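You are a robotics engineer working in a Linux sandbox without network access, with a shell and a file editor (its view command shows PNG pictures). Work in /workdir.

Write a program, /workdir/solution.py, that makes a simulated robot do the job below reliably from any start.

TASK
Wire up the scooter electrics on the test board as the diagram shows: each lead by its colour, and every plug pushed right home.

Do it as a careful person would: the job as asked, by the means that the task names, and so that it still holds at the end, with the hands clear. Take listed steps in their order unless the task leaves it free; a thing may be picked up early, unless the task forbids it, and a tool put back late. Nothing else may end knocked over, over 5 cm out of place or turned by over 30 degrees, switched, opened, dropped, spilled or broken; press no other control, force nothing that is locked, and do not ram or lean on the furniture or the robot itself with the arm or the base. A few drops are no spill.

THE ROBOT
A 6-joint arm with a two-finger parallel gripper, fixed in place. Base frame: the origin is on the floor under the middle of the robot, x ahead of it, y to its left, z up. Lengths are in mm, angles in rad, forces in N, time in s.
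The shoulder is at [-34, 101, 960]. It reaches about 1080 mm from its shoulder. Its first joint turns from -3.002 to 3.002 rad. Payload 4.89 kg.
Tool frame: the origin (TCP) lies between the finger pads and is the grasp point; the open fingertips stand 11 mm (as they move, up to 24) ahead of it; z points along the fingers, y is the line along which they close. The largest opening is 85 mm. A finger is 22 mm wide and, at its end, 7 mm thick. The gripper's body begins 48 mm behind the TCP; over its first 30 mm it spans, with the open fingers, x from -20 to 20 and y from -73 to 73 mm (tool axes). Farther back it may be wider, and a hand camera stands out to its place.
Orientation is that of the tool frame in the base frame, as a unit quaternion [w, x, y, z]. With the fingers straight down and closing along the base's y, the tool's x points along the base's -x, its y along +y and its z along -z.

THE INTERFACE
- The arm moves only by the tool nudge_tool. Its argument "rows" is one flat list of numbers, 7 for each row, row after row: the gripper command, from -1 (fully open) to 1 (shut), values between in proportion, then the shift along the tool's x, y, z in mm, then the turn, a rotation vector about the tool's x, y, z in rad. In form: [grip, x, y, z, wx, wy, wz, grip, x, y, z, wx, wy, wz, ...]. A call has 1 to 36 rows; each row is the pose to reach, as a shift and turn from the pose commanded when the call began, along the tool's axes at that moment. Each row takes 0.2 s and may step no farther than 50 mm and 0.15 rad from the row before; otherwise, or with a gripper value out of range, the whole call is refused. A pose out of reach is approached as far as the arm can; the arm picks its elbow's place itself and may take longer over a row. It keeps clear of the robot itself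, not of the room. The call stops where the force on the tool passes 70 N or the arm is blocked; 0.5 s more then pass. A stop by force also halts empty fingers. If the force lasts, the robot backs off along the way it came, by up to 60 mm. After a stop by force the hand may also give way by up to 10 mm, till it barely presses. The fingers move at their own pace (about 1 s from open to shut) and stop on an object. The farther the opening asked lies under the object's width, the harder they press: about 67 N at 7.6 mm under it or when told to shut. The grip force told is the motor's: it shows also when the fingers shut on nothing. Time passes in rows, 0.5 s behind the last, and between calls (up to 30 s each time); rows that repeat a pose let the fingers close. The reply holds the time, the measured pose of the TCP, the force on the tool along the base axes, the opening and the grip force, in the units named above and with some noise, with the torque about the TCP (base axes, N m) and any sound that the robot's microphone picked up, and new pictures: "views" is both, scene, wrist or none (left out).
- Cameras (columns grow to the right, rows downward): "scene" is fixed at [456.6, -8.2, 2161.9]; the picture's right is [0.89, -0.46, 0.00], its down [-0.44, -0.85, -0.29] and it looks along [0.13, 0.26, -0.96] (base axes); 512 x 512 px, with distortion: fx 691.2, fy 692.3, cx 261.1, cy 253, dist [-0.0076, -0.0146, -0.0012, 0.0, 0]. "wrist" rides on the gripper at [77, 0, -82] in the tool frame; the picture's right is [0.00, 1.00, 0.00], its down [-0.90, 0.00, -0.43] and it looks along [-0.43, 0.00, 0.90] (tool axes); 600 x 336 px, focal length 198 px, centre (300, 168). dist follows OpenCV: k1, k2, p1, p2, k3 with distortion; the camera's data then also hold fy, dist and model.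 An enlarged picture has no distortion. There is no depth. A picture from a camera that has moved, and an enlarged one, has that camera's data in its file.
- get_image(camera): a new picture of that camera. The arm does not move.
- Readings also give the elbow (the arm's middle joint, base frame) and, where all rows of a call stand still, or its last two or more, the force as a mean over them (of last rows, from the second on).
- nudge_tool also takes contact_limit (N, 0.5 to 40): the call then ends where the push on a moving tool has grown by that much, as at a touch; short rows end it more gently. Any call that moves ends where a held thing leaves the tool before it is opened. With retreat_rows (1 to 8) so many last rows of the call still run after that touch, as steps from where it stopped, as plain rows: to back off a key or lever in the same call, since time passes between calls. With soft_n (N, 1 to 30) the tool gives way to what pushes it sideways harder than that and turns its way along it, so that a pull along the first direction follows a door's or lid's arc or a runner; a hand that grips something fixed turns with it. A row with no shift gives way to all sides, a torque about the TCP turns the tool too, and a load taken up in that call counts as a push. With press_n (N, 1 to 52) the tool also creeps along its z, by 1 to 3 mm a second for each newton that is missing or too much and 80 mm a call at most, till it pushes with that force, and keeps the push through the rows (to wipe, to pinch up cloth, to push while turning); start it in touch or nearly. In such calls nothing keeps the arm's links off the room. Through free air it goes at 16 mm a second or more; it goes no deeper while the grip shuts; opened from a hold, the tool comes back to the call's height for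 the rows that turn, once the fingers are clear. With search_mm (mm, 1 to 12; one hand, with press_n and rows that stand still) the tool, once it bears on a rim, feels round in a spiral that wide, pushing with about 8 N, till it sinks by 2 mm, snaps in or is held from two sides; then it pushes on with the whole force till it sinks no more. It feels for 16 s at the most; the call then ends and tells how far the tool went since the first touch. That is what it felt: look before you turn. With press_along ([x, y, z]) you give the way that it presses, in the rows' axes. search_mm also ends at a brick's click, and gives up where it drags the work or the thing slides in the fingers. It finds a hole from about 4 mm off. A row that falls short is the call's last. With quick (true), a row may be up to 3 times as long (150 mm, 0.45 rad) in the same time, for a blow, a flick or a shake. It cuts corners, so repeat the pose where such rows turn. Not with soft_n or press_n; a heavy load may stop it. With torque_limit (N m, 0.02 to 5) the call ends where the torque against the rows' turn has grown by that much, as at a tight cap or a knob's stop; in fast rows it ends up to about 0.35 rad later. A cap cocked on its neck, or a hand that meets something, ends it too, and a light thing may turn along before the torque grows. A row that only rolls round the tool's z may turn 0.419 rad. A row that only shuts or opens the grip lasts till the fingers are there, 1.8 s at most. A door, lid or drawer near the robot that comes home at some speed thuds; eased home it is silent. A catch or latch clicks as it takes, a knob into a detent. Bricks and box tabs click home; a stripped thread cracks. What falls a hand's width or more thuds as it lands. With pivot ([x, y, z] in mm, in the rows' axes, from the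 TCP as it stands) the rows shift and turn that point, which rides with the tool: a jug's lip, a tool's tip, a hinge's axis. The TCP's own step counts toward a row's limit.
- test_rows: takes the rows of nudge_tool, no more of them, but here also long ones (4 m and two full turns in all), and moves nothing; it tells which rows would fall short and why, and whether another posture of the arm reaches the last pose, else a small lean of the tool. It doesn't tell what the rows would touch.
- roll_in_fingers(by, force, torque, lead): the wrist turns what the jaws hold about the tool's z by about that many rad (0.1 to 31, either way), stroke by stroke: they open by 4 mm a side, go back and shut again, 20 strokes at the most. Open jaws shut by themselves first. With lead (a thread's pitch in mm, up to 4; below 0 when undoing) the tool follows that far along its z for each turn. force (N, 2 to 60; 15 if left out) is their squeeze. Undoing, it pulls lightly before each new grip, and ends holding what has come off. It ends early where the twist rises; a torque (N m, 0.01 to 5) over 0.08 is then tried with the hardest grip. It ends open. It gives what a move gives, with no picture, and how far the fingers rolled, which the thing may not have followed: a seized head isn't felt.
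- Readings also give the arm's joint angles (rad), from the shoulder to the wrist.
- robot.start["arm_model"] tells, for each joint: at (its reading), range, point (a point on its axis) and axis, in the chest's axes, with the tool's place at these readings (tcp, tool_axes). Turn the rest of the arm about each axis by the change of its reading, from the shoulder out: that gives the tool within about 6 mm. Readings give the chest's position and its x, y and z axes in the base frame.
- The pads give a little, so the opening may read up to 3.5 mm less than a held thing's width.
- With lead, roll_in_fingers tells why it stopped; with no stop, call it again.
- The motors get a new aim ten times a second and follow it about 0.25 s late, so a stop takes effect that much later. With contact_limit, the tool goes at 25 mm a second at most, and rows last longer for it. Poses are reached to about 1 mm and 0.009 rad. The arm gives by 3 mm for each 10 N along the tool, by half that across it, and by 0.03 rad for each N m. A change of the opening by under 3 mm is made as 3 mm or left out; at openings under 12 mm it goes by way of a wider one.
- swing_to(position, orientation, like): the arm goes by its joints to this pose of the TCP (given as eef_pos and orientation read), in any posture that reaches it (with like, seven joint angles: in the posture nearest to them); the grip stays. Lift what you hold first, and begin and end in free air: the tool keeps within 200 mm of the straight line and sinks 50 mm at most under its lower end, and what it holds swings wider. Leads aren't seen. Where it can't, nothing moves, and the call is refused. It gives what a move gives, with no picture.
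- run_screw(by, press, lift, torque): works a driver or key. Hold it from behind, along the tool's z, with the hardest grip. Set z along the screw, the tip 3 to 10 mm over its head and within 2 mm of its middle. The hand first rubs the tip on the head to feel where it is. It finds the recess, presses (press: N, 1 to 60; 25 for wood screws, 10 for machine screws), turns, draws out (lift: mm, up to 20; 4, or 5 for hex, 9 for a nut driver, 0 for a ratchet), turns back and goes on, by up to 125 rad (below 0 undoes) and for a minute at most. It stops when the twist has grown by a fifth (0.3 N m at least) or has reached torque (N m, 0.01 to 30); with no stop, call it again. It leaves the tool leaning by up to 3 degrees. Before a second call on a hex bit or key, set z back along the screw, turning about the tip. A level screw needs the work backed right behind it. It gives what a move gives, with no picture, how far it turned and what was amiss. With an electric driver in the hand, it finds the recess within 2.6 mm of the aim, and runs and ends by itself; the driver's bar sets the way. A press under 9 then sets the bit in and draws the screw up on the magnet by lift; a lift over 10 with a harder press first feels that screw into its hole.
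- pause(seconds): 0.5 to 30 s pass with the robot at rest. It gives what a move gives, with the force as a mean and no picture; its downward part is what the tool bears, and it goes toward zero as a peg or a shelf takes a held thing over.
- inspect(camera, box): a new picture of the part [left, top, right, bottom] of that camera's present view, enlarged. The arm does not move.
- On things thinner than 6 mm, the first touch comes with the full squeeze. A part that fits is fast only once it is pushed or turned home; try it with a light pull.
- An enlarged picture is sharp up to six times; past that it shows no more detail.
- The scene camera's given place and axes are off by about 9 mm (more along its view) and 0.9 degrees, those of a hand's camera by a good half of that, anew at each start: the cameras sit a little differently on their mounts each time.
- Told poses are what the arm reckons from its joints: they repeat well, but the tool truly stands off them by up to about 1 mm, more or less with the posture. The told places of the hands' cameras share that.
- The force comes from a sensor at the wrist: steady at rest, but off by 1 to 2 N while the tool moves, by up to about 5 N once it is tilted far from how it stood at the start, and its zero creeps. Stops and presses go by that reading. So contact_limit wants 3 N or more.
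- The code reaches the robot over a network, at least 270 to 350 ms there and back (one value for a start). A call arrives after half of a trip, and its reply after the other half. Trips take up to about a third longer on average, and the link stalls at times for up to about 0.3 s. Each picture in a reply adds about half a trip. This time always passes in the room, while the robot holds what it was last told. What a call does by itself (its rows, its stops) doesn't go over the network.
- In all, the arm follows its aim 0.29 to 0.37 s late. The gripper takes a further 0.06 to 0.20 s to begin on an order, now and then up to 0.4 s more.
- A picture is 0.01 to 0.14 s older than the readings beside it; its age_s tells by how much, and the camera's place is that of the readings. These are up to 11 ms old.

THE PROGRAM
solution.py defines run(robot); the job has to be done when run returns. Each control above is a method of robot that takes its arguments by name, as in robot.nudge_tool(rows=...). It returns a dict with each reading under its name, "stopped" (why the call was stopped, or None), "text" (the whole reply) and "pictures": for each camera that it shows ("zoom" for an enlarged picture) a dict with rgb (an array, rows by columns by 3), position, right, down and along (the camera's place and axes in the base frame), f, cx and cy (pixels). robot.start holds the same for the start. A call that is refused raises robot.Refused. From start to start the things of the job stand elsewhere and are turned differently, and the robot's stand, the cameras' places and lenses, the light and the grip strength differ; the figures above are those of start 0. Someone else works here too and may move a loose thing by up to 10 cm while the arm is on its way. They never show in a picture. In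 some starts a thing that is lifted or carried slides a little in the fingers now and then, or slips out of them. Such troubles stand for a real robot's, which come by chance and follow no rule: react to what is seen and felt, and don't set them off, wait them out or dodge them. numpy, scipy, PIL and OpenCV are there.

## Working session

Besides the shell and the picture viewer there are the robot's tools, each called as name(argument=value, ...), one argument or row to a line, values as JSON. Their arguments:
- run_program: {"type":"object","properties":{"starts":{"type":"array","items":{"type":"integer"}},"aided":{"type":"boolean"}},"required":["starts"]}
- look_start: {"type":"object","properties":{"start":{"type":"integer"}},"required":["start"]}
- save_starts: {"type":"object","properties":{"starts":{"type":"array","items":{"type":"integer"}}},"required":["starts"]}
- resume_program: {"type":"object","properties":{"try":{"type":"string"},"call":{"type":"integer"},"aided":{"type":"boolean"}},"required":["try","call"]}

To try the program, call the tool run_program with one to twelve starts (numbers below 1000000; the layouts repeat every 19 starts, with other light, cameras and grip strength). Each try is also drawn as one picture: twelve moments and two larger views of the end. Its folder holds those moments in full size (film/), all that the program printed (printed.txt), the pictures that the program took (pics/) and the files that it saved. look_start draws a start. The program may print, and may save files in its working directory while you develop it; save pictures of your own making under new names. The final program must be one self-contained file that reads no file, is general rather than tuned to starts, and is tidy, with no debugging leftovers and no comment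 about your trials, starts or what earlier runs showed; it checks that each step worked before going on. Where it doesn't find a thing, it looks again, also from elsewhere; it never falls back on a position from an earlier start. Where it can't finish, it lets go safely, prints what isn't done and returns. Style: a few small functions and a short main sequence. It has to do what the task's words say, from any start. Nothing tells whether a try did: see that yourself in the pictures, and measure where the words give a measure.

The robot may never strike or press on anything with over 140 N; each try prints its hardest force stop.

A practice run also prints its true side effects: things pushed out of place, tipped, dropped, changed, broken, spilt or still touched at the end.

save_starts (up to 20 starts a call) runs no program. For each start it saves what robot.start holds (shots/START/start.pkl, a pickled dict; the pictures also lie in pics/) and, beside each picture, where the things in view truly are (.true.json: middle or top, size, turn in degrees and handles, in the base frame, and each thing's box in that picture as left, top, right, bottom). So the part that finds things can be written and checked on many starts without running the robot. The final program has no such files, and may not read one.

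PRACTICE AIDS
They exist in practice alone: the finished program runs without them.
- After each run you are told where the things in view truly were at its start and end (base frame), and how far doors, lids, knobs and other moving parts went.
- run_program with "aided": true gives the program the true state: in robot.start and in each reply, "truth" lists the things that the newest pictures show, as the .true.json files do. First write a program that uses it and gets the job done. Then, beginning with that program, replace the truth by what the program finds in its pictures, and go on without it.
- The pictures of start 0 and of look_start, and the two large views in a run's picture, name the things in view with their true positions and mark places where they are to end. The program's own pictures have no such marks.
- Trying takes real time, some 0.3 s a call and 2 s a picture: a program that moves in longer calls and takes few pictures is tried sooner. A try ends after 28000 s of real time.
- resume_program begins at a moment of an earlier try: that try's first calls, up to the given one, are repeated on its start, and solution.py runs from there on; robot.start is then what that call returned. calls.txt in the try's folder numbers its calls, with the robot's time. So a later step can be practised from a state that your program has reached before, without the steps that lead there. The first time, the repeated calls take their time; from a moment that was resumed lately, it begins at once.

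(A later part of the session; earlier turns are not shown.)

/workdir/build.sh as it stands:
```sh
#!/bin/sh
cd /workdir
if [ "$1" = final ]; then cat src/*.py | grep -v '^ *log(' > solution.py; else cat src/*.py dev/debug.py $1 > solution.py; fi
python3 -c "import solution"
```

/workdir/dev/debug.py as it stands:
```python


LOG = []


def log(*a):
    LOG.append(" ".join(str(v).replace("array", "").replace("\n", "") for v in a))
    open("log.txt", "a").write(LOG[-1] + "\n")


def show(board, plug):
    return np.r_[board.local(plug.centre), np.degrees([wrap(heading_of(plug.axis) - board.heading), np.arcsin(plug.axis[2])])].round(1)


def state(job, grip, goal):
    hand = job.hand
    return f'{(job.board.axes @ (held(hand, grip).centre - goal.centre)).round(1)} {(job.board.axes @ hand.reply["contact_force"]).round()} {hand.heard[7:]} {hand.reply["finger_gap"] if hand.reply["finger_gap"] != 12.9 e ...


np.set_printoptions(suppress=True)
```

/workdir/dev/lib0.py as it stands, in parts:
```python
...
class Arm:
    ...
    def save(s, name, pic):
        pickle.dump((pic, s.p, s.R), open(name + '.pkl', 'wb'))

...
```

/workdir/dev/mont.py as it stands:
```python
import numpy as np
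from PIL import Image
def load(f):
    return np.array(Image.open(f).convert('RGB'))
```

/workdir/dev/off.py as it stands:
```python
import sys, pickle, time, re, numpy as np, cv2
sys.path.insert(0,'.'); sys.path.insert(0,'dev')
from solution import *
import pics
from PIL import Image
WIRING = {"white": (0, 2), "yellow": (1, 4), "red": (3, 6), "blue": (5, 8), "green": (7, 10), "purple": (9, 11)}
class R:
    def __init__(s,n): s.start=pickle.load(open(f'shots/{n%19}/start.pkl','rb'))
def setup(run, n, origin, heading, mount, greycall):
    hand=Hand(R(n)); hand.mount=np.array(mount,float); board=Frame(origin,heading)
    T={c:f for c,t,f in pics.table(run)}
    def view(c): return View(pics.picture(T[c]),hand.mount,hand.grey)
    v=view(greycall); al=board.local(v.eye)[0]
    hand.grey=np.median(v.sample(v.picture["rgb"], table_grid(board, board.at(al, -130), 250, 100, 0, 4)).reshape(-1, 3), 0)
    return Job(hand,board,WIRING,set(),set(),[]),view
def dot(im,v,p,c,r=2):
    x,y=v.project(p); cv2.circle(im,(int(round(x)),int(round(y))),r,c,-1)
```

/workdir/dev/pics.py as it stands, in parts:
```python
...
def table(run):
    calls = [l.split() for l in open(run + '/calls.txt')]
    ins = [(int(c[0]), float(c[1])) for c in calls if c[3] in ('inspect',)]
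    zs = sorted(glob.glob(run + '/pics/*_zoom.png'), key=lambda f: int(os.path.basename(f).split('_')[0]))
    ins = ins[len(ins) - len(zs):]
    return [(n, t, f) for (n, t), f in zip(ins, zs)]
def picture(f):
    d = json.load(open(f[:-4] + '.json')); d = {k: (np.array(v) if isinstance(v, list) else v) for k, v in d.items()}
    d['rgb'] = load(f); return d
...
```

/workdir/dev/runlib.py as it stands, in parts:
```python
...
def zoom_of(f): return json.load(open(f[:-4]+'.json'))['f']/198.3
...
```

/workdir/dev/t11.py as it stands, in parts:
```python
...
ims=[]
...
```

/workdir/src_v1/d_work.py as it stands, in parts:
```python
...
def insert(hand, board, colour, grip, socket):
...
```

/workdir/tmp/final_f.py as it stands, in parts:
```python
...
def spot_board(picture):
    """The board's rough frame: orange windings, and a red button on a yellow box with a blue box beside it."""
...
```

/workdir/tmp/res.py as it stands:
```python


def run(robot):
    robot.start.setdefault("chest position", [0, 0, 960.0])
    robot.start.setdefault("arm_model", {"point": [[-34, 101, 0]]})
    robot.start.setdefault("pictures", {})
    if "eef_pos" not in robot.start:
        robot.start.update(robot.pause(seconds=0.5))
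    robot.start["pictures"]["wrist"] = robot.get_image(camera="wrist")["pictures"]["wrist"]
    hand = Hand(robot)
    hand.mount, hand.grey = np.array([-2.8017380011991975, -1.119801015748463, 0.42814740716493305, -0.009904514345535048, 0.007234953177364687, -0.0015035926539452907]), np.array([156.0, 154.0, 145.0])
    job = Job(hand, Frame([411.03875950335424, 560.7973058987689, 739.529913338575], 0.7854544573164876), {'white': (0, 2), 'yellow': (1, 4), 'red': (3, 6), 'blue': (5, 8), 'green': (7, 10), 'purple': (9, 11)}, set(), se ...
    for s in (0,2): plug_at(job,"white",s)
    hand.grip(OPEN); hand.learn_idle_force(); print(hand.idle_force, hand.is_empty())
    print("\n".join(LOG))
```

```bash
cd /workdir && sed -n 720,1031p solution.py
```

```text
def shut_on(hand, least, most):
    """Shuts the fingers on something whose width lies between least and most."""
    if not least < hand.grip(SHUT) < most:
        raise Failed(f"the fingers shut to {hand.reply['finger_gap']} mm")


def pick(job, plug, socket):
    """Grips a plug and returns its pose in the tool's frame."""
    hand = job.hand
    lean = lean_for(job, plug, socket)
    if lean is None:
        raise Failed("the fingers cannot get at the plug")
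    sunk = max(PLUG_RADIUS - job.board.local(plug.centre)[2], 0)
    plug = Plug(plug.centre + sunk * UP, plug.axis if abs(plug.axis[2]) > 0.1 else direction(heading_of(plug.axis)))
    come_down(job, grip_pose(plug, lean), AJAR)
    shut_on(hand, 11.5, 14)
    return Plug((plug.centre - hand.position) @ hand.axes, plug.axis @ hand.axes)


def held(hand, grip):
    return Plug(hand.position + hand.axes @ grip.centre, hand.axes @ grip.axis)


def holding(grip, centre, heading):
    """The pose in which a held plug lies level with its middle at a point."""
    _, y, z = grip.axis
    heading, lean = heading - np.arcsin(y), np.arctan2(z, -grip.axis[0])
    return Pose(centre - tool_axes(heading, lean) @ grip.centre, heading, lean)


def still_holds(hand, least=11.0):
    if hand.reply["finger_gap"] < least:
        raise Failed("it slipped out of the fingers")


def set_down(job, grip, spot):
    """Lays the held plug on the table."""
    hand = job.hand
    hand.move(holding(grip, spot.centre + (CARRY_HEIGHT - PLUG_RADIUS) * UP, heading_of(spot.axis)),
              step=20, limit=2 * SNAG)
    hand.move(hand.shifted((PLUG_RADIUS - job.board.local(held(hand, grip).centre)[2]) * UP), step=5, limit=5)


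def carry(job, grip, socket):
    """Brings the held plug in line with a socket; where its cord catches, lays it back."""
    hand, board, start = job.hand, job.board, held(job.hand, grip)
    along, depth, _ = board.local(start.centre)
    goal = home(board, socket)
    free = hand.move(holding(grip, board.at(along, min(depth, -45), CARRY_HEIGHT), heading_of(start.axis)),
                     holding(grip, board.at(SOCKETS[socket], CARRY_DEPTH, CARRY_HEIGHT), board.heading),
                     holding(grip, goal.centre - 22 * goal.axis, board.heading), step=20, limit=SNAG)
    still_holds(hand)
    if not free:
        set_down(job, grip, start)
        raise Failed("the cord caught on something")


def check_grip(job, colour, grip):
    """Measures how the plug sits in the fingers; None if it has slid too far to be put in."""
    hand, plug = job.hand, held(job.hand, grip)
    view = hand.look(plug.centre - 4 * plug.axis, 3.8)
    seen, share = max((fit_plug([view], colour, Plug(plug.centre, direction(heading_of(plug.axis), tilt)),
                                [3, 2.5, 0.8, 0.015, 0.15], held=True) for tilt in (0, -0.25, 0.25)),
                      key=lambda fit: fit[1])
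    grip = Plug((seen.centre - hand.position) @ hand.axes, seen.axis @ hand.axes)
    slid = abs((seen.centre - plug.centre) @ plug.axis)
    return grip if share > 0.55 and slid < 4 and 0.1 < holding(grip, seen.centre, 0).lean < 0.6 else None


def start_pin(job, grip, socket):
    """Sets the held plug's pin gently in a socket; returns how far the plug is still short of home."""
    hand, goal = job.hand, home(job.board, socket)
    hand.heard = ""
    hand.move(holding(grip, goal.centre - 14 * goal.axis, job.board.heading), step=4)
    hand.move(holding(grip, goal.centre - 4 * goal.axis, job.board.heading), step=1.5, limit=12)
    still_holds(hand)
    if (goal.centre - held(hand, grip).centre) @ goal.axis > PIN_STARTED:
        hand.feel_for_hole(goal.axis)
        hand.ease_off(goal.axis)
    return (goal.centre - held(hand, grip).centre) @ goal.axis


def push(hand, way, travel, force):
    """Pushes something along a way with about that force."""
    hand.move(hand.shifted((travel + GIVE * force + 1) * way), step=1.5, limit=force if force <= 40 else None)
    hand.ease_off(way)


def push_home(hand, way, short):
    """Pushes a plug that is so far short of home ever harder; True once it is heard to snap in."""
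    end = hand.position @ way + short
    for force in (28, 40, 52):
        push(hand, way, max(end - hand.position @ way, 0), force)
        if "snap" in hand.heard:
            push(hand, way, 3, 40)  # a plug snaps in a little before it bottoms
            return True
        still_holds(hand, FORK - 1)
    return False


def let_go(job):
    """Opens the fingers and draws them back."""
    hand = job.hand
    if hand.gap < NARROW:
        hand.grip(AJAR)
    if job.board.local(hand.position)[2] < 100:
        back = -hand.axes[:, 2]
        hand.move(hand.shifted(15 * back), hand.shifted(40 * back), hand.shifted(85 * back), step=25)
    hand.gap = AJAR


def lay_back(job, colour, views, grip, socket):
    """Draws the held plug straight back from a socket and lays it on clear table."""
    job.hand.move(job.hand.shifted(-30 * direction(job.board.heading)), step=3)
    still_holds(job.hand)
    set_down(job, grip, free_spot(job, colour, views, [socket]))


def turn_round(job, colour, views, plug, socket):
    """Takes a plug backwards, lifts its cord off whatever it lies on, and lays it down to point a better way."""
    hand, grip = job.hand, pick(job, reverse(plug), socket)
    high = job.board.at(span_middle(job, colour), LOOP_DEPTH, 200)
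    hand.move(hand.shifted(60 * UP), holding(grip, high, job.board.heading), step=20, limit=SNAG)
    still_holds(hand)
    job.freed.add(colour)
    spot = free_spot(job, colour, views, [socket], backwards=True)
    set_down(job, grip, reverse(spot))


def push_shoulder(job, plug, socket):
    """Pushes a plug home with the fingers behind its shoulder, where it cannot slide in them."""
    hand, way = job.hand, direction(job.board.heading)
    neck = Plug(plug.centre - (PLUG_FACE + FINGER_HALF_WIDTH) * way, way)
    come_down(job, grip_pose(neck, lean_for(job, neck, socket) or LEAN), AJAR)
    hand.grip(FORK)
    hand.heard = ""
    push_home(hand, way, shortfall(job, plug) + 2)
    let_go(job)


def settle(job, colour, views, socket):
    """Gets a plug that stands in a socket right home, or else takes it out; False if there is none."""
    plug = plug_at(job, colour, socket)
    if shortfall(job, plug) < NEARLY_HOME:
        push_shoulder(job, plug, socket)
        plug = plug_at(job, colour, socket)
    if shortfall(job, plug) < RIGHT_HOME:
        job.seated.add(socket)
    elif plug is not None:
        lay_back(job, colour, views, pick(job, plug, socket), socket)
    return plug is not None


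def plug_in(job, colour, views, plug, socket):
    """Takes a loose plug and pushes it home in a socket."""
    first_grip = pick(job, plug, socket)
    carry(job, first_grip, socket)
    job.freed.add(colour)
    grip = check_grip(job, colour, first_grip)
    short = np.inf if grip is None else start_pin(job, grip, socket)
    if short > PIN_STARTED:
        lay_back(job, colour, views, first_grip, socket)
        raise Failed("the pin did not go in")
    if not push_home(job.hand, direction(job.board.heading), short):
        let_go(job)
        settle(job, colour, views, socket)
        raise Failed("the plug did not snap in while it was held")
    job.seated.add(socket)


# ---------------------------------------------------------------- handling cords

def choose_hold(job, colour, cord, ends):
    """Where to take a cord: by its middle, or close behind the plug if its other end is plugged in."""
    points, headings, clearness = cord
    nearest = np.linalg.norm(points[:, None] - ends, axis=-1).min(1)
    overhang = BENCH_FRONT - job.board.local(points)[:, 1]
    tried = sum(np.linalg.norm(points - hold, axis=1) < 12 for hold in job.holds)
    costs = np.abs(nearest - (50 if anchors(job, colour) else 170)) - 50 * np.minimum(clearness, 0.75)
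    for k in np.argsort(costs + 35 * (np.abs(overhang - 8) < 14) + 25 * tried + 300 * (nearest < 38)):
        for heading in sorted(headings[k] + np.array([0, np.pi]), key=lambda h: abs(wrap(h - job.board.heading))):
            for lean in (0.0, 0.25, 0.5):
                height = 0.5 + FINGER_HALF_WIDTH * np.sin(lean) - 14 * (overhang[k] > 22)
                tips = points[k] + (height - CORD_RADIUS) * UP
                pose = Pose(tips - FINGER_LENGTH * tool_axes(heading, lean)[:, 2], heading, lean)
                if fits(job, pose):
                    return points[k], pose
    raise Failed("the cord is out of the hand's reach")


def find_hold(job, colour, views, plugs):
    """Looks ever closer for a hold on a cord: its place, the hand's pose and the way to the nearest loose end."""
    board = job.board
    cord = spot_cord(views, colour, board, board.at(SOCKETS[-1] / 2, -180), 620, 180)
    behind = (anchors(job, colour) or [board.at(SOCKETS[-1] / 2, -1e5)])[0]
    ends = [plug.centre for plug in plugs] or [max(cord[0], key=lambda point: np.linalg.norm(point - behind))]
    point, pose = choose_hold(job, colour, cord, ends)
    for reach in (85, 25):
        cord = spot_cord([look_down(job, point, board.heading)], colour, board, point, reach, reach)
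        point, pose = choose_hold(job, colour, cord, ends)
    return point, pose, min(ends - point, key=np.linalg.norm)


def trail(spot, lag):
    """The hand's way to trail a plug that hangs a lag below it on to a spot.

    It dips early where the lead's other plug hangs higher, so that this one lands clear of the table's edge."""
    tip = spot.centre + 30 * spot.axis + (FINGER_LENGTH - PLUG_RADIUS + 5) * UP
    rise = min(lag, CORD_LENGTH + 10 - lag)
    return [tip + (lag + 30) * UP] + [tip + (rise + 30) * np.cos(angle) * UP - (lag + 30) * np.sin(angle) * spot.axis
                                      for angle in np.radians(np.arange(15, 91, 15))]


def tow(job, colour, views, plugs, insist):
    """Lifts a lead by its cord until its loose plugs hang free, and trails them on to clear table."""
    hand, board, pair = job.hand, job.board, not anchors(job, colour)
    point, pose, ahead = find_hold(job, colour, views, plugs)
    lag = max(CORD_LENGTH + 10 - np.linalg.norm(ahead), 150) if pair else min(np.linalg.norm(ahead), 90)
    if lag > 200 and not insist:
        raise Failed("the cord's middle is not free")
    spot = free_spot(job, colour, views, open_sockets(job, colour), lag)
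    heading = pose.heading + wrap(heading_of(spot.axis) - heading_of(ahead))
    if pair:
        heading = min(heading_of(spot.axis) + np.array([-np.pi, np.pi]) / 2,
                      key=lambda h: abs(wrap(h - pose.heading)) + 2 * abs(wrap(h - board.heading)))
    job.holds.append(point)
    come_down(job, pose, NARROW)
    shut_on(hand, 0, 4.5)
    arc = [Pose(position, heading, pose.lean) for position in trail(spot, lag)]
    lifted = board.at(board.local(point)[0], CLEAR_DEPTH, lag + 85) if pair else arc[0].position
    if not hand.move(hand.stretched(pose._replace(position=lifted)), step=20, limit=SNAG):
        hand.move(pose, step=20, limit=SNAG)
        raise Failed("the cord caught on something or slipped")
    job.freed.add(colour)
    hand.move(hand.stretched(arc[0]._replace(position=arc[0].position + 30 * pair * UP)), step=25)
    if "left the tool" in str(hand.reply["stopped"]):  # the gap does not tell: a cord may sink wholly into the pads
        raise Failed("the cord slipped out of the fingers")
    if not hand.move(*map(hand.stretched, arc), step=20):
        hand.move(hand.shifted((arc[-1].position - hand.position) * UP), step=20, limit=SNAG)
    hand.grip(OPEN if pair else AJAR)  # a loop may spring up and lodge on a finger that stays near


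# ---------------------------------------------------------------- the job

def advance(job, colour, attempt):
    """Plugs in one end of a lead, or lays the lead where that can be done.

    After setbacks it takes the other end or lays the lead elsewhere, and in the end is less choosy."""
    views, plugs = find_plugs(job, colour)
    sockets = open_sockets(job, colour)
    if len(plugs) < len(sockets) and any(settle(job, colour, views, socket) for socket in sockets):
        return
    insist = attempt > 5
    covered = colour not in job.freed and any(under_loop(job, colour, plug.centre) for plug in plugs)
    if not plugs or attempt % 3 == 2 or covered and not insist:
        tow(job, colour, views, plugs, insist)
    else:
        handy = [plug for plug in plugs if lean_for(job, plug, sockets[0]) is not None]
        plug, socket = next_end(job, colour, handy or plugs, trailing=attempt > 3 and attempt % 3 == 1)
        plug = examine(job, colour, plug, socket, insist)
        step = turn_round if lean_for(job, plug, socket) is None else plug_in
        step(job, colour, views, plug, socket)


def wire_one_end(job, colour):
    """Gets one more plug of a lead home; False if many attempts fail."""
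    done = len(job.seated)
    for attempt in range(14):
        try:
            advance(job, colour, attempt)
        except (Failed, job.hand.robot.Refused) as trouble:
            print(f"Setback with the {colour} lead: {trouble}.")
        let_go(job)
        if len(job.seated) > done:
            return True
    return False


def check_sockets(job):
    """Goes over the sockets that count as done, and strikes off those whose plug is not right home."""
    colours = {socket: colour for colour, ends in job.wiring.items() for socket in ends}
    for socket in sorted(job.seated):
        if shortfall(job, plug_at(job, colours[socket], socket)) >= RIGHT_HOME:
            job.seated.remove(socket)


def wire_board(job):
    """Wires the leads from the middle of the board outwards, and goes over what is left."""
    for _ in range(3):
        for colour in sorted(job.wiring, key=lambda colour: abs(span_middle(job, colour) - SOCKETS[-1] / 2)):
            while open_sockets(job, colour) and wire_one_end(job, colour):
                pass
        check_sockets(job)
        if len(job.seated) == len(SOCKETS):
            break


def run(robot):
    hand = Hand(robot)
    try:
        job = Job(hand, find_board(hand), {}, set(), set(), [])
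        hand.grey = table_grey(job)
        job.wiring.update(read_diagram(hand, job.board))
        wire_board(job)
        overview(job, SOCKETS[-1] / 2)
    except (Failed, robot.Refused) as trouble:
        print(f"Not done: {trouble}.")
        return
    left = [colour for colour in job.wiring if open_sockets(job, colour)]
    print(f"Not done: these leads are not right home: {', '.join(left)}." if left else "All leads are plugged in.")
```

```bash
cd /workdir && cmp solution.py tmp/final_f.py && echo same && cat dev/t35.py && sed -i -E "s#0[0-9][0-9]_#060_#" dev/t35.py && timeout 550 python3 dev/t35.py
```

```text
same
import sys; sys.path.insert(0,'dev')
from t33 import *
def one(run):
    T=pics.table(run)
    if '23760' in run or len(T)<60 or 'All leads' not in open(run+'/printed.txt').read(): return []
    o,hd,mount,grey=prep(run); b=Frame(o,hd); out=[]
    for c,t,f in T[-13:-1]:
        v=View(pics.picture(f),mount,grey); s=np.abs(SOCKETS-b.local(v.eye)[0]).argmin(); col=next(k for k,e in WIRING.items() if s in e); goal=home(b,s)
        dr=Plug(goal.centre-5*goal.axis-2.5*UP,direction(hd,0.13))
        p,sh=max((fit_plug([v],col,g,[1,4,0.3,0.1,0.05]) for g in (goal,dr)),key=lambda x:x[1])
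        out.append((os.path.basename(run),int(s),round(float((p.centre-goal.centre)@goal.axis),2),round(float(sh),2)))
    return out
with Pool(2) as P: A=sum(P.map(one,sorted(glob.glob('runs/048_*'))),[])
d=np.array([a[2] for a in A]); print(len(d),np.percentile(d,[0,0.5,2,10,50,90,100]).round(2)); print(sorted(A,key=lambda a:a[2])[:8])
runs={}
for a in A: runs.setdefault(a[0],[]).append(a[2])
print(sorted(round(float(np.median(v)),2) for v in runs.values()))multiprocessing.pool.RemoteTraceback: 
"""
Traceback (most recent call last):
  File "/workdir/dev/t35.py", line 6, in one
    o,hd,mount,grey=prep(run); b=Frame(o,hd); out=[]
                    ~~~~^^^^^
  File "/workdir/dev/t33.py", line 15, in prep
    b=survey(h,spot_board(pics.picture(run+'/pics/000_scene.png')))
               ~~~~~~~~~~^^^^^^^^^^^^^^^^^^^^^^^^^^^^^^^^^^^^^^^^^
  File "/workdir/solution.py", line 275, in spot_board
    raise Failed("the board is not in view")
solution.Failed: the board is not in view
"""

The above exception was the direct cause of the following exception:

Traceback (most recent call last):
  File "/workdir/dev/t35.py", line 13, in <module>
    with Pool(2) as P: A=sum(P.map(one,sorted(glob.glob('runs/060_*'))),[])
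                             ~~~~~^^^^^^^^^^^^^^^^^^^^^^^^^^^^^^^^^^^^^
solution.Failed: the board is not in view
```

View /workdir/runs/060_start903420/film.png

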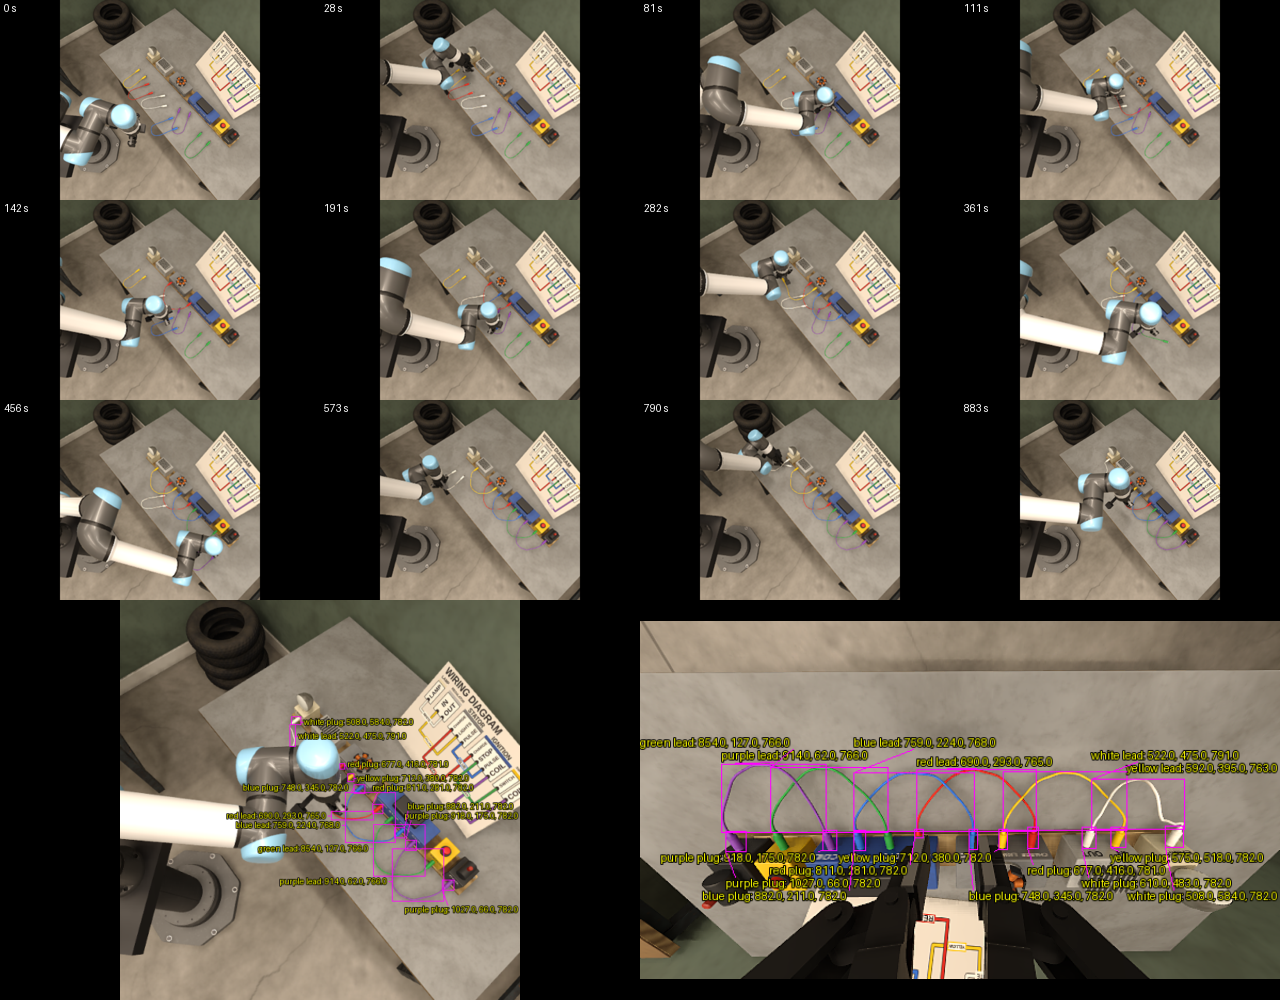

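```bash
cd /workdir && cat dev/t33.py | head -30; cat dev/pics.py | head -40; ls runs/060_start829308/pics | head -20; head -20 runs/060_start829308/calls.txt | cut -c1-150
```

```text
from off import *
import glob, json, cv2, os
cv2.setNumThreads(1)
from multiprocessing import Pool
from runlib import zoom_of
class H:
    def __init__(s,ps): s.ps=list(ps)
    def move(s,*a): pass
    def vantage(s,*a): pass
    def look(s,*a): return View(s.ps.pop(0))
def prep(run):
    c='tmp/prep_'+os.path.basename(run)+'.pkl'
    if os.path.exists(c): return pickle.load(open(c,'rb'))
    T=pics.table(run); h=H([pics.picture(f) for c_,t,f in T[:9]])
    b=survey(h,spot_board(pics.picture(run+'/pics/000_scene.png')))
    v=View(pics.picture(T[9][2]),h.mount)
    grey=np.median(v.sample(v.picture["rgb"], table_grid(b, b.at(200, -130), 250, 100, 0, 4)).reshape(-1, 3), 0)
    pickle.dump((b.origin,b.heading,h.mount,grey),open(c,'wb')); return b.origin,b.heading,h.mount,grey
def one(run):
    T=pics.table(run)
    if len(T)<60: return []
    o,hd,mount,grey=prep(run); b=Frame(o,hd)
    times={int(l.split()[0]):float(l.split()[1]) for l in open(run+'/calls.txt')}
    out=[]
    for k,(c,t,f) in enumerate(T):
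        if abs(zoom_of(f)-3.8)<0.1:
            v=View(pics.picture(f),mount,grey); s=np.abs(SOCKETS-b.local(v.eye)[0]).argmin(); col=next(k for k,e in WIRING.items() if s in e)
            g=Plug(home(b,s).centre-22*direction(hd),direction(hd)); row=[]
            for slack in ([3,2.5,0.8,0.015,0.15],[3,6,6,0.015,0.3]):
                p,sh=max((fit_plug([v],col,Plug(g.centre,direction(hd,tilt)),slack,held=True) for tilt in (0,-.25,.25)),key=lambda x:x[1])
"""python3 dev/pics.py RUN COLS out.png call call ...   (call numbers of inspect calls; a-b for a time range with t prefix)"""
import sys, glob, os, cv2, numpy as np, json
sys.path.insert(0, 'dev')
from mont import load
from PIL import Image
def table(run):
    calls = [l.split() for l in open(run + '/calls.txt')]
    ins = [(int(c[0]), float(c[1])) for c in calls if c[3] in ('inspect',)]
    zs = sorted(glob.glob(run + '/pics/*_zoom.png'), key=lambda f: int(os.path.basename(f).split('_')[0]))
    ins = ins[len(ins) - len(zs):]
    return [(n, t, f) for (n, t), f in zip(ins, zs)]
def picture(f):
    d = json.load(open(f[:-4] + '.json')); d = {k: (np.array(v) if isinstance(v, list) else v) for k, v in d.items()}
    d['rgb'] = load(f); return d
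if __name__ == '__main__':
    run, cols, out = sys.argv[1], int(sys.argv[2]), sys.argv[3]
    T = table(run); sel = []
    for a in sys.argv[4:]:
        if a[0] == 't':
            lo, hi = map(float, a[1:].split('-')); sel += [r for r in T if lo <= r[1] <= hi]
        else: sel += [r for r in T if r[0] == int(a)]
    ims = []
    for n, t, f in sel:
        im = load(f); im = np.ascontiguousarray(im[::-1, ::-1]) if im.shape[0] == 336 else im
        im = cv2.resize(im, (600, 336)) if im.shape[0] != 336 else im
        cv2.putText(im, f'{n} {t:.0f}s', (4, 16), 0, 0.55, (0, 255, 255), 2); ims.append(im)
    rows = (len(ims) + cols - 1) // cols
    M = np.zeros((rows * 336, cols * 600, 3), np.uint8)
    for k, im in enumerate(ims): M[k // cols * 336:k // cols * 336 + 336, k % cols * 600:k % cols * 600 + 600] = im
    s = float(os.environ.get('S', 1))
    if s != 1: M = cv2.resize(M, None, fx=s, fy=s, interpolation=cv2.INTER_AREA)
    Image.fromarray(M).save(out); print(len(ims))
000_scene.json
000_scene.png
000_wrist.json
000_wrist.png
002_wrist.json
002_wrist.png
003_scene.json
003_scene.png
005_zoom.json
005_zoom.png
008_zoom.json
008_zoom.png
010_zoom.json
010_zoom.png
013_zoom.json
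013_zoom.png
015_zoom.json
015_zoom.png
018_zoom.json
018_zoom.png
1 2.8 s nudge_tool
2 3.2 s get_image
3 3.6 s get_image
4 7.0 s nudge_tool
5 7.3 s inspect
6 9.8 s nudge_tool
7 10.1 s inspect
8 12.5 s nudge_tool
9 12.8 s inspect
10 16.9 s nudge_tool
11 17.3 s inspect
12 20.0 s nudge_tool
13 20.3 s inspect
14 23.4 s nudge_tool
15 23.8 s inspect
16 26.9 s nudge_tool
17 27.2 s inspect
18 30.4 s nudge_tool
19 30.8 s inspect
20 33.1 s nudge_tool
```

```bash
cd /workdir && python3 - <<'E'
s=open('dev/t33.py').read()
s=s.replace("spot_board(pics.picture(run+'/pics/000_scene.png'))","spot_board(pics.picture(sorted(glob.glob(run+'/pics/*_scene.png'))[-1]))")
open('dev/t33.py','w').write(s)
E
timeout 550 python3 dev/t35.py
python3 - <<'E'
import sys,glob; sys.path.insert(0,'dev')
import pics, cv2, numpy as np
from mont import load
from PIL import Image
rows=[]
for r in sorted(glob.glob('runs/060_*')):
    T=pics.table(r)[-13:-1]; ims=[]
    for n,t,f in T:
        im=load(f)[::-1,::-1]; h,w=im.shape[:2]
        im=im[h//2-110:h//2+110,w//2-110:w//2+110]
        ims.append(cv2.resize(np.ascontiguousarray(im),(125,125),interpolation=cv2.INTER_AREA))
    row=np.hstack(ims); cv2.putText(row,r[-6:],(2,12),0,0.45,(0,255,255),1); rows.append(row)
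Image.fromarray(np.vstack(rows)).save('tmp/final_060.png')
E
for r in runs/060_*; do echo $r $(grep -c . $r/printed.txt); done; grep -h -i -E "stop|left the tool|thud" runs/060_*/calls.txt | cut -c1-160 | awk '{$1="";$2="";print}' | sort | uniq -c | sort -rn | head
```

```text
144 [-0.78 -0.72 -0.32 -0.06  0.25  0.51  1.02]
[('060_start829308', 6, -0.78, 1.0), ('060_start858405', 10, -0.69, 0.74), ('060_start383195', 0, -0.33, 1.0), ('060_start845804', 10, -0.32, 0.68), ('060_start383195', 2, -0.31, 1.0), ('060_start502461', 10, -0.29, 0.76), ('060_start903420', 0, -0.29, 1.0), ('060_start497832', 10, -0.28, 0.79)]
[0.07, 0.08, 0.17, 0.19, 0.26, 0.29, 0.29, 0.31, 0.31, 0.34, 0.36, 0.41]
runs/060_start383195 2
runs/060_start495934 1
runs/060_start497832 1
runs/060_start502461 1
runs/060_start822073 1
runs/060_start828618 1
runs/060_start829308 4
runs/060_start845804 1
runs/060_start858405 3
runs/060_start898350 1
runs/060_start903420 10
runs/060_start963028 1
```

View /workdir/tmp/final_060.png

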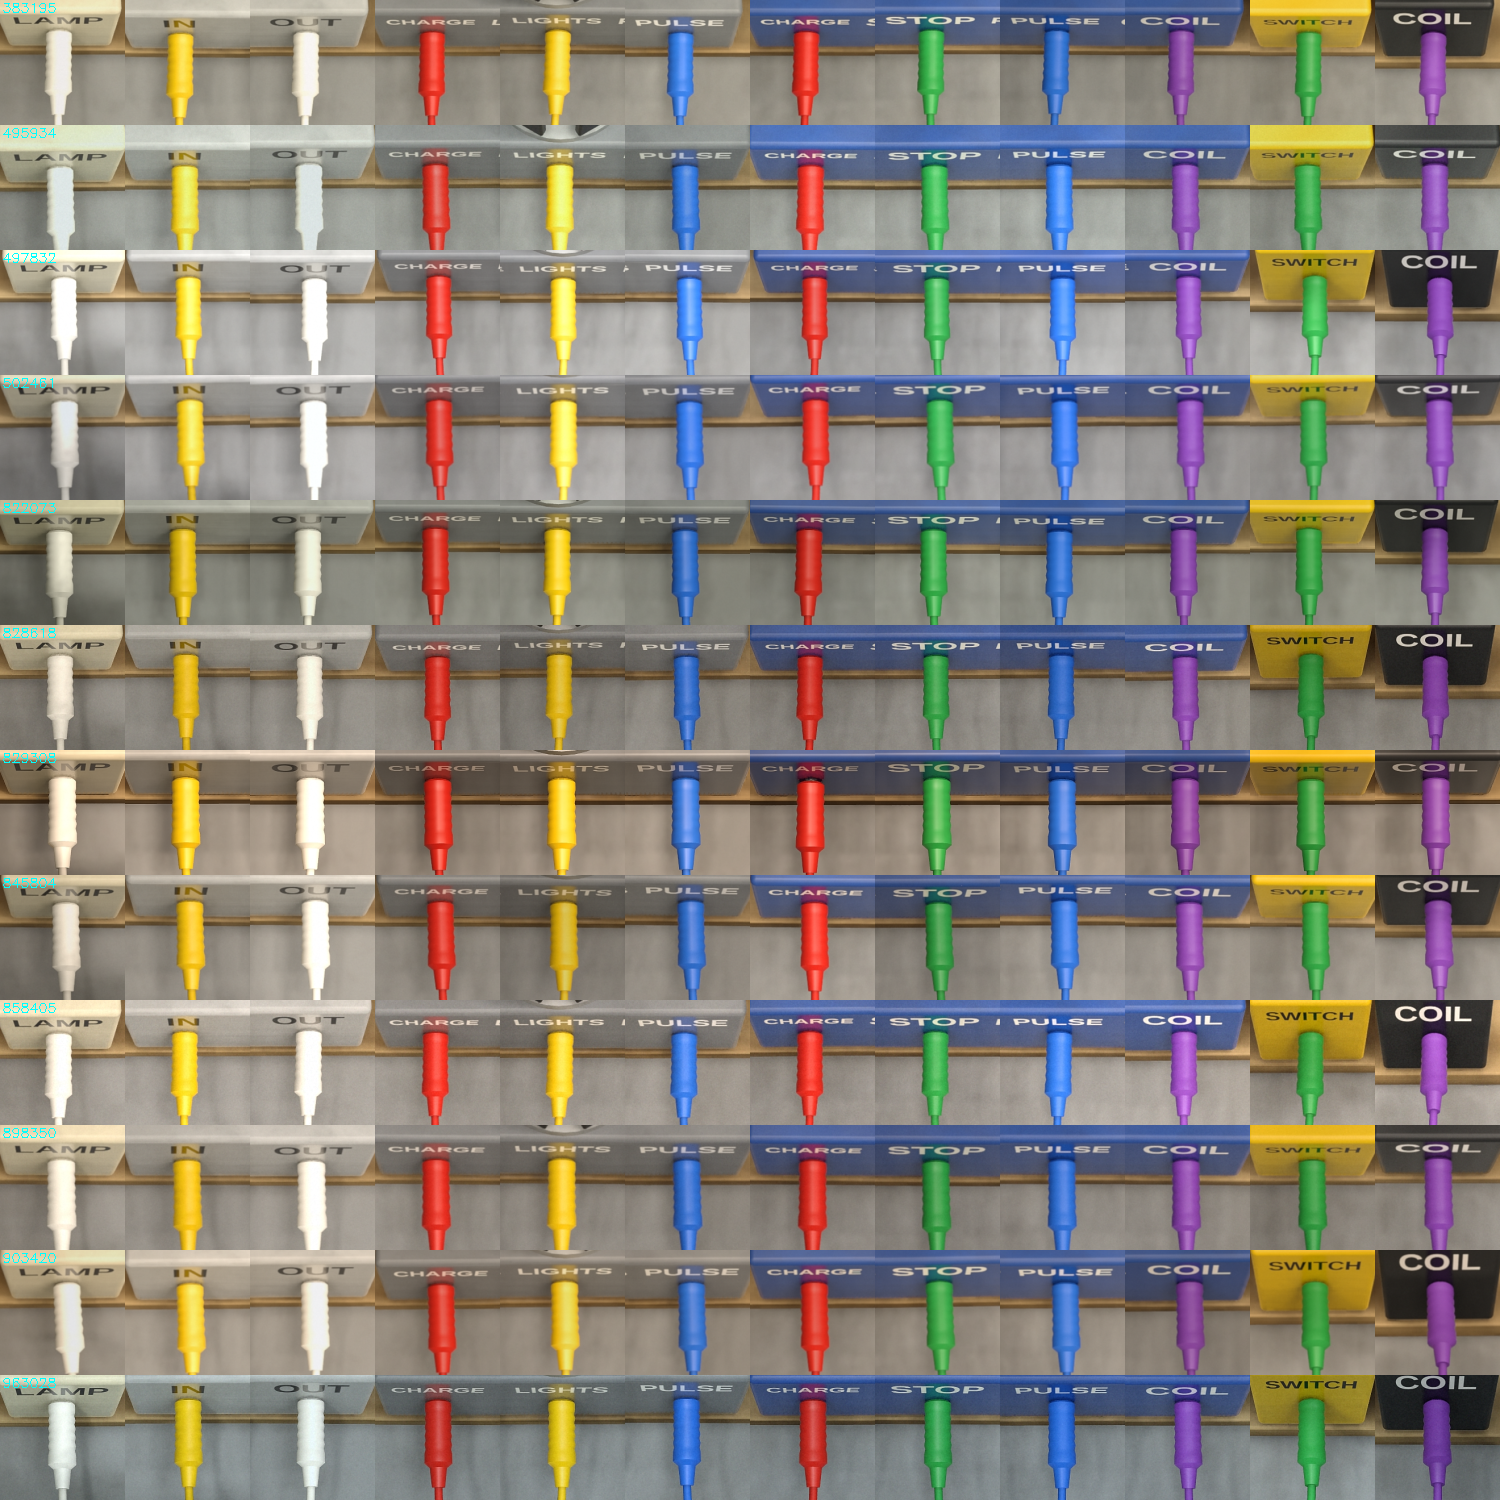

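```bash
cd /workdir && cat runs/060_start829308/printed.txt; cat dev/zooms.py; cat dev/mkres2.py; python3 - <<'E'
import sys; sys.path.insert(0,'dev')
import pics
from runlib import zoom_of
for r in ('runs/060_start829308','runs/060_start858405'):
    T=pics.table(r); print(r,[(n,round(t),round(zoom_of(f),1)) for n,t,f in T if t<260])
    print(T[-13:-1][6])
E
```

```text
Looking again: the board is not in view.
Looking again: the board is not in view.
Setback with the red lead: the plug did not snap in while it was held.
All leads are plugged in.
"""python3 dev/mont.py runs/X scale cols k k k ... (k-th zoom picture of the folder)"""
import sys, glob
from PIL import Image, ImageDraw
run,S,C=sys.argv[1],float(sys.argv[2]),int(sys.argv[3]); ks=list(map(int,sys.argv[4:]))
fs=sorted(glob.glob(run+'/pics/*zoom.png')); W,H=int(600*S),int(336*S)
M=Image.new('RGB',(C*W,-(-len(ks)//C)*H))
for n,k in enumerate(ks):
    im=Image.open(fs[k]).convert('RGB').resize((W,H)); ImageDraw.Draw(im).text((3,3),str(k),fill='cyan'); M.paste(im,(n%C*W,n//C*H))
M.save('tmp/m.png')
"""python3 dev/mkres2.py runs/X 'body of run' -> tmp/res.py (no log needed)"""
import sys; sys.path.insert(0,'dev')
from t33 import *
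o,hd,mount,grey=prep(sys.argv[1])
body='\n'.join('    '+l for l in sys.argv[2].split('\n'))
open('tmp/res.py','w').write(f'''

def run(robot):
    robot.start.setdefault("chest position", [0, 0, 960.0])
    robot.start.setdefault("arm_model", {{"point": [[-34, 101, 0]]}})
    robot.start.setdefault("pictures", {{}})
    if "eef_pos" not in robot.start:
        robot.start.update(robot.pause(seconds=0.5))
    robot.start["pictures"]["wrist"] = robot.get_image(camera="wrist")["pictures"]["wrist"]
    hand = Hand(robot)
    hand.mount, hand.grey = np.array({list(map(float,mount))}), np.array({list(map(float,grey))})
    job = Job(hand, Frame({list(map(float,o))}, {hd}), {WIRING}, set(), set(), [])
{body}
''')
runs/060_start829308 [(5, 7, 2.2), (7, 10, 2.2), (9, 13, 2.2), (11, 17, 2.2), (13, 20, 2.2), (15, 24, 2.2), (17, 27, 2.2), (19, 31, 2.2), (21, 33, 2.2), (23, 38, 1.5), (25, 42, 1.8), (27, 45, 1.5), (29, 48, 1.5), (31, 51, 2.5), (33, 54, 2.8), (38, 76, 3.8), (49, 98, 4.0), (59, 125, 1.5), (61, 129, 2.5), (63, 131, 2.8), (68, 147, 3.8), (78, 168, 1.5), (80, 172, 2.5), (82, 175, 2.8), (87, 192, 3.8), (98, 213, 1.5), (100, 217, 1.5), (102, 220, 2.5), (104, 224, 2.8), (109, 245, 3.8)]
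(338, 762.8, 'runs/060_start829308/pics/385_zoom.png')
runs/060_start858405 [(2, 4, 2.2), (4, 8, 2.2), (6, 10, 2.2), (8, 15, 2.2), (10, 18, 2.2), (12, 22, 2.2), (14, 26, 2.2), (16, 30, 2.2), (18, 32, 2.2), (20, 38, 1.5), (22, 41, 1.8), (24, 44, 1.5), (26, 47, 1.5), (28, 50, 2.5), (30, 53, 2.8), (35, 75, 3.8), (47, 100, 4.0), (60, 128, 4.0), (70, 155, 1.5), (72, 158, 1.5), (74, 162, 1.5), (76, 166, 2.5), (78, 169, 2.8), (83, 183, 3.8), (93, 203, 1.5), (95, 208, 2.5), (97, 210, 2.8), (102, 225, 3.8), (114, 251, 4.0)]
(370, 842.5, 'runs/060_start858405/pics/419_zoom.png')
```

```bash
cd /workdir && python3 dev/pics.py runs/060_start829308 2 tmp/m.png 49 332 338 340 && sed -n 36,100p runs/060_start829308/calls.txt | tr '\n' ';' | cut -c1-2000; tail -3 runs/060_start829308/calls.txt
```

```text
4
36 60.5 s nudge_tool;37 75.7 s nudge_tool;38 76.1 s inspect;39 77.7 s nudge_tool;40 80.1 s nudge_tool;41 83.2 s nudge_tool;42 86.4 s nudge_tool;43 87.5 s nudge_tool;44 90.9 s nudge_tool;45 92.8 s nudge_tool;46 94.8 s nudge_tool;47 96.6 s nudge_tool;48 98.1 s nudge_tool;49 98.5 s inspect;50 100.5 s nudge_tool;51 103.2 s nudge_tool;52 105.2 s nudge_tool;53 108.2 s nudge_tool;54 115.8 s nudge_tool;55 119.1 s nudge_tool;56 120.9 s nudge_tool;57 122.8 s nudge_tool;58 125.0 s nudge_tool;59 125.3 s inspect;60 128.3 s nudge_tool;61 128.6 s inspect;62 131.0 s nudge_tool;63 131.3 s inspect;64 133.2 s nudge_tool;65 136.4 s nudge_tool;66 138.3 s nudge_tool;67 146.8 s nudge_tool;68 147.1 s inspect;69 148.8 s nudge_tool;70 151.3 s nudge_tool;71 154.5 s nudge_tool;72 156.2 s nudge_tool;73 159.4 s nudge_tool;74 161.3 s nudge_tool;75 163.5 s nudge_tool;76 165.5 s nudge_tool;77 167.6 s nudge_tool;78 167.9 s inspect;79 172.2 s nudge_tool;80 172.5 s inspect;81 174.8 s nudge_tool;82 175.1 s inspect;83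 176.9 s nudge_tool;84 179.9 s nudge_tool;85 181.8 s nudge_tool;86 191.1 s nudge_tool;87 191.5 s inspect;88 193.4 s nudge_tool;89 195.8 s nudge_tool;90 198.5 s nudge_tool;91 201.5 s nudge_tool;92 203.2 s nudge_tool;93 206.2 s nudge_tool;94 207.3 s nudge_tool;95 208.9 s nudge_tool;96 210.9 s nudge_tool;97 212.8 s nudge_tool;98 213.1 s inspect;99 216.4 s nudge_tool;100 216.7 s inspect;
348 774.6 s inspect
349 778.8 s nudge_tool
350 779.1 s inspect
```

View /workdir/tmp/m.png

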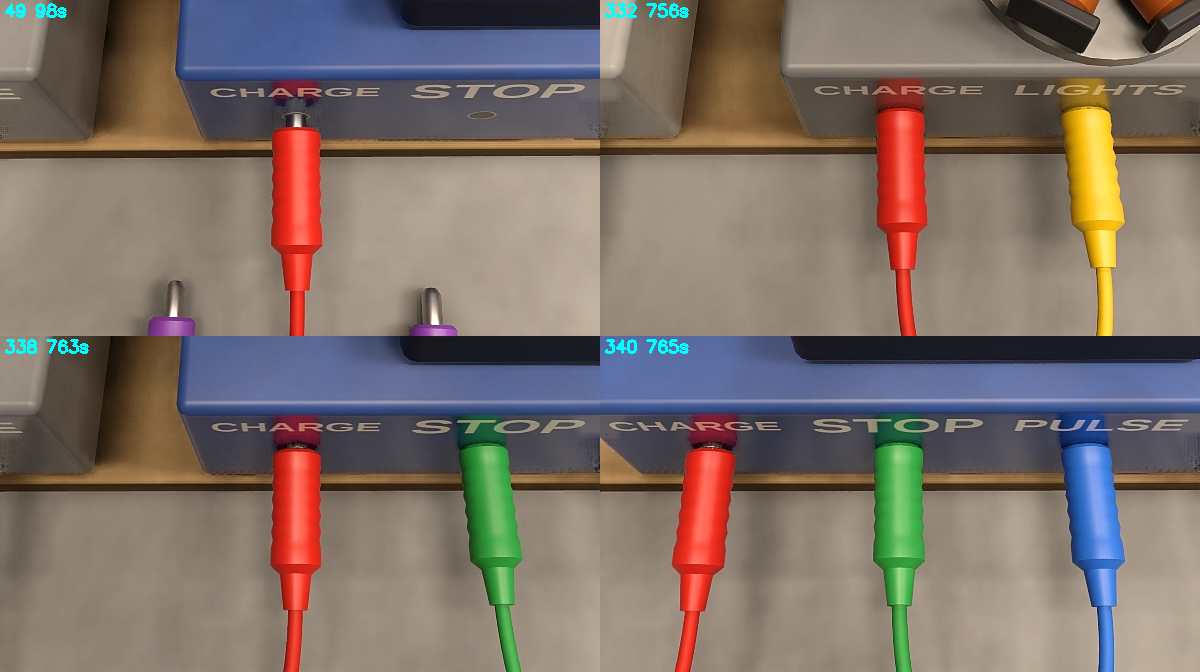

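```bash
cd /workdir && python3 dev/mkres2.py runs/060_start829308 'read = hand._read
def loud(reply):
    read(reply)
    print("  ", np.round(job.board.local(hand.position), 2), "push", round(float(-direction(job.board.heading) @ reply["contact_force"]), 1), "gap", reply["finger_gap"], reply["gripper_force"], reply["stopped"], [l for l in reply["text"].splitlines() if l.startswith("heard")])
hand._read = loud
def truth():
    r = robot.get_image(camera="wrist")
    for t in r["truth"]:
        if "plug" in t["name"]:
            print(t["name"], np.round(job.board.local(np.array(t["middle"])), 2))
hand.gap = 0
goal = home(job.board, 6)
way = goal.axis
print("resumed", np.round(job.board.local(hand.position), 2))
truth()
print(push_home(hand, way, 7.0))
truth()
let_go(job)
plug = plug_at(job, "red", 6); print("short", shortfall(job, plug)); truth()
push_shoulder(job, plug, 6)
plug = plug_at(job, "red", 6); print("short", shortfall(job, plug)); truth()' && ./build.sh tmp/res.py
```

```text
(no output)
```

resume_program(
  try="060_start829308",
  call=70,
  aided=true,
)

```text
start 829308: the program crashed; ended at 152 s after 2 calls; force stops 0; side effects: wi red lead a is still touched; picture: runs/061_start829308/film.png
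truly, at the start (base frame, mm): yellow lead middle [295.0, 447.0, 743.0]; yellow plug middle [340.0, 534.0, 746.0], turned -48.0 degrees; yellow plug middle [388.0, 480.0, 746.0], turned -48.0 degrees; red lead middle [371.0, 279.0, 743.0]; red plug middle [384.0, 377.0, 746.0], turned -29.0 degrees; red plug middle [447.0, 341.0, 746.0], turned -29.0 degrees; white lead middle [478.0, 175.0, 743.0]; white plug middle [524.0, 262.0, 746.0], turned -49.0 degrees; white plug middle [571.0, 208.0, 746.0], turned -49.0 degrees; purple lead middle [606.0, 149.0, 743.0]; purple plug middle [648.0, 238.0, 746.0], turned -47.0 degrees; purple plug middle [698.0, 186.0, 746.0], turned -47.0 degrees; blue lead middle [696.0, -7.0, 743.0]; blue plug middle [707.0, 90.0, 746.0], turned -28.0 degrees; blue plug middle [771.0, 57.0, 746.0], turned -28.0 degrees; green lead middle [776.0, -67.0, 743.0]
truly, at the end (base frame, mm): yellow lead middle [295.0, 447.0, 743.0]; yellow plug middle [340.0, 534.0, 746.0], turned -48.0 degrees; yellow plug middle [388.0, 480.0, 746.0], turned -48.0 degrees; red lead middle [537.0, 230.0, 758.0]; red plug middle [566.0, 375.0, 782.0], turned -45.0 degrees; red plug middle [611.0, 90.0, 747.0], turned -136.0 degrees; white lead middle [477.0, 173.0, 743.0]; white plug middle [519.0, 263.0, 747.0], turned -43.0 degrees; white plug middle [571.0, 208.0, 747.0], turned -49.0 degrees; purple lead middle [605.0, 150.0, 743.0]; purple plug middle [648.0, 238.0, 746.0], turned -47.0 degrees; purple plug middle [698.0, 186.0, 746.0], turned -47.0 degrees; blue lead middle [696.0, -7.0, 743.0]; blue plug middle [707.0, 90.0, 746.0], turned -28.0 degrees; blue plug middle [771.0, 57.0, 746.0], turned -28.0 degrees; green lead middle [776.0, -67.0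, 743.0]
resumed [238.68 -29.3   63.26]
Traceback (most recent call last):
  File "solution.py", line 1096, in run
    truth()
    ~~~~~^^
  File "solution.py", line 1091, in truth
    print(t["name"], np.round(job.board.local(np.array(t["middle"])), 2))
                                                       ~^^^^^^^^^^
KeyError: 'middle'
```

```bash
cd /workdir && f=$(ls shots/*/pics/*.true.json | head -1); python3 -c "
import json,sys; d=json.load(open('$f')); print(json.dumps(d)[:700])"
python3 dev/mkres2.py runs/060_start829308 'read = hand._read
def loud(reply):
    read(reply)
    print("  ", np.round(job.board.local(hand.position), 2), "push", round(float(-direction(job.board.heading) @ reply["contact_force"]), 1), "gap", reply["finger_gap"], reply["gripper_force"], reply["stopped"], [l for l in reply["text"].splitlines() if l.startswith("heard")])
hand._read = loud
def truth():
    r = robot.get_image(camera="wrist")
    for t in r["truth"]:
        if "red plug" in str(t.get("name")):
            print({k: (np.round(job.board.local(np.array(v, float)), 2) if isinstance(v, list) and len(v) == 3 and "size" not in k else v) for k, v in t.items() if "box" not in k})
hand.gap = 0
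goal = home(job.board, 6)
way = goal.axis
print("resumed", np.round(job.board.local(hand.position), 2))
truth()
print(push_home(hand, way, 7.0))
truth()
let_go(job)
plug = plug_at(job, "red", 6); print("short", shortfall(job, plug)); truth()
push_shoulder(job, plug, 6)
plug = plug_at(job, "red", 6); print("short", shortfall(job, plug)); truth()' && ./build.sh tmp/res.py
```

```text
{"time_s": 0.0, "things": [{"name": "yellow lead", "centre": [344.0, 398.0, 741.0], "corners": [[333.0, 350.0, 737.0], [419.0, 423.0, 746.0], [368.0, 473.0, 746.0], [294.0, 381.0, 737.0]], "top_z": 746.0, "box": [117, 276, 165, 337]}, {"name": "yellow plug", "centre": [383.0, 488.0, 746.0], "size": [13.0, 13.0, 48.0], "yaw": -44.0, "tilt": 90, "foot_top_z": [740.0, 753.0], "box": [132, 255, 141, 277]}, {"name": "yellow plug", "centre": [434.0, 438.0, 746.0], "size": [13.0, 13.0, 48.0], "yaw": -44.0, "tilt": 90, "foot_top_z": [740.0, 753.0], "box": [163, 265, 173, 286]}, {"name": "red lead", "centre": [425.0, 446.0, 743.0], "corners": [[439.0, 384.0, 746.0], [476.0, 468.0, 746.0], [443.0, 531
```

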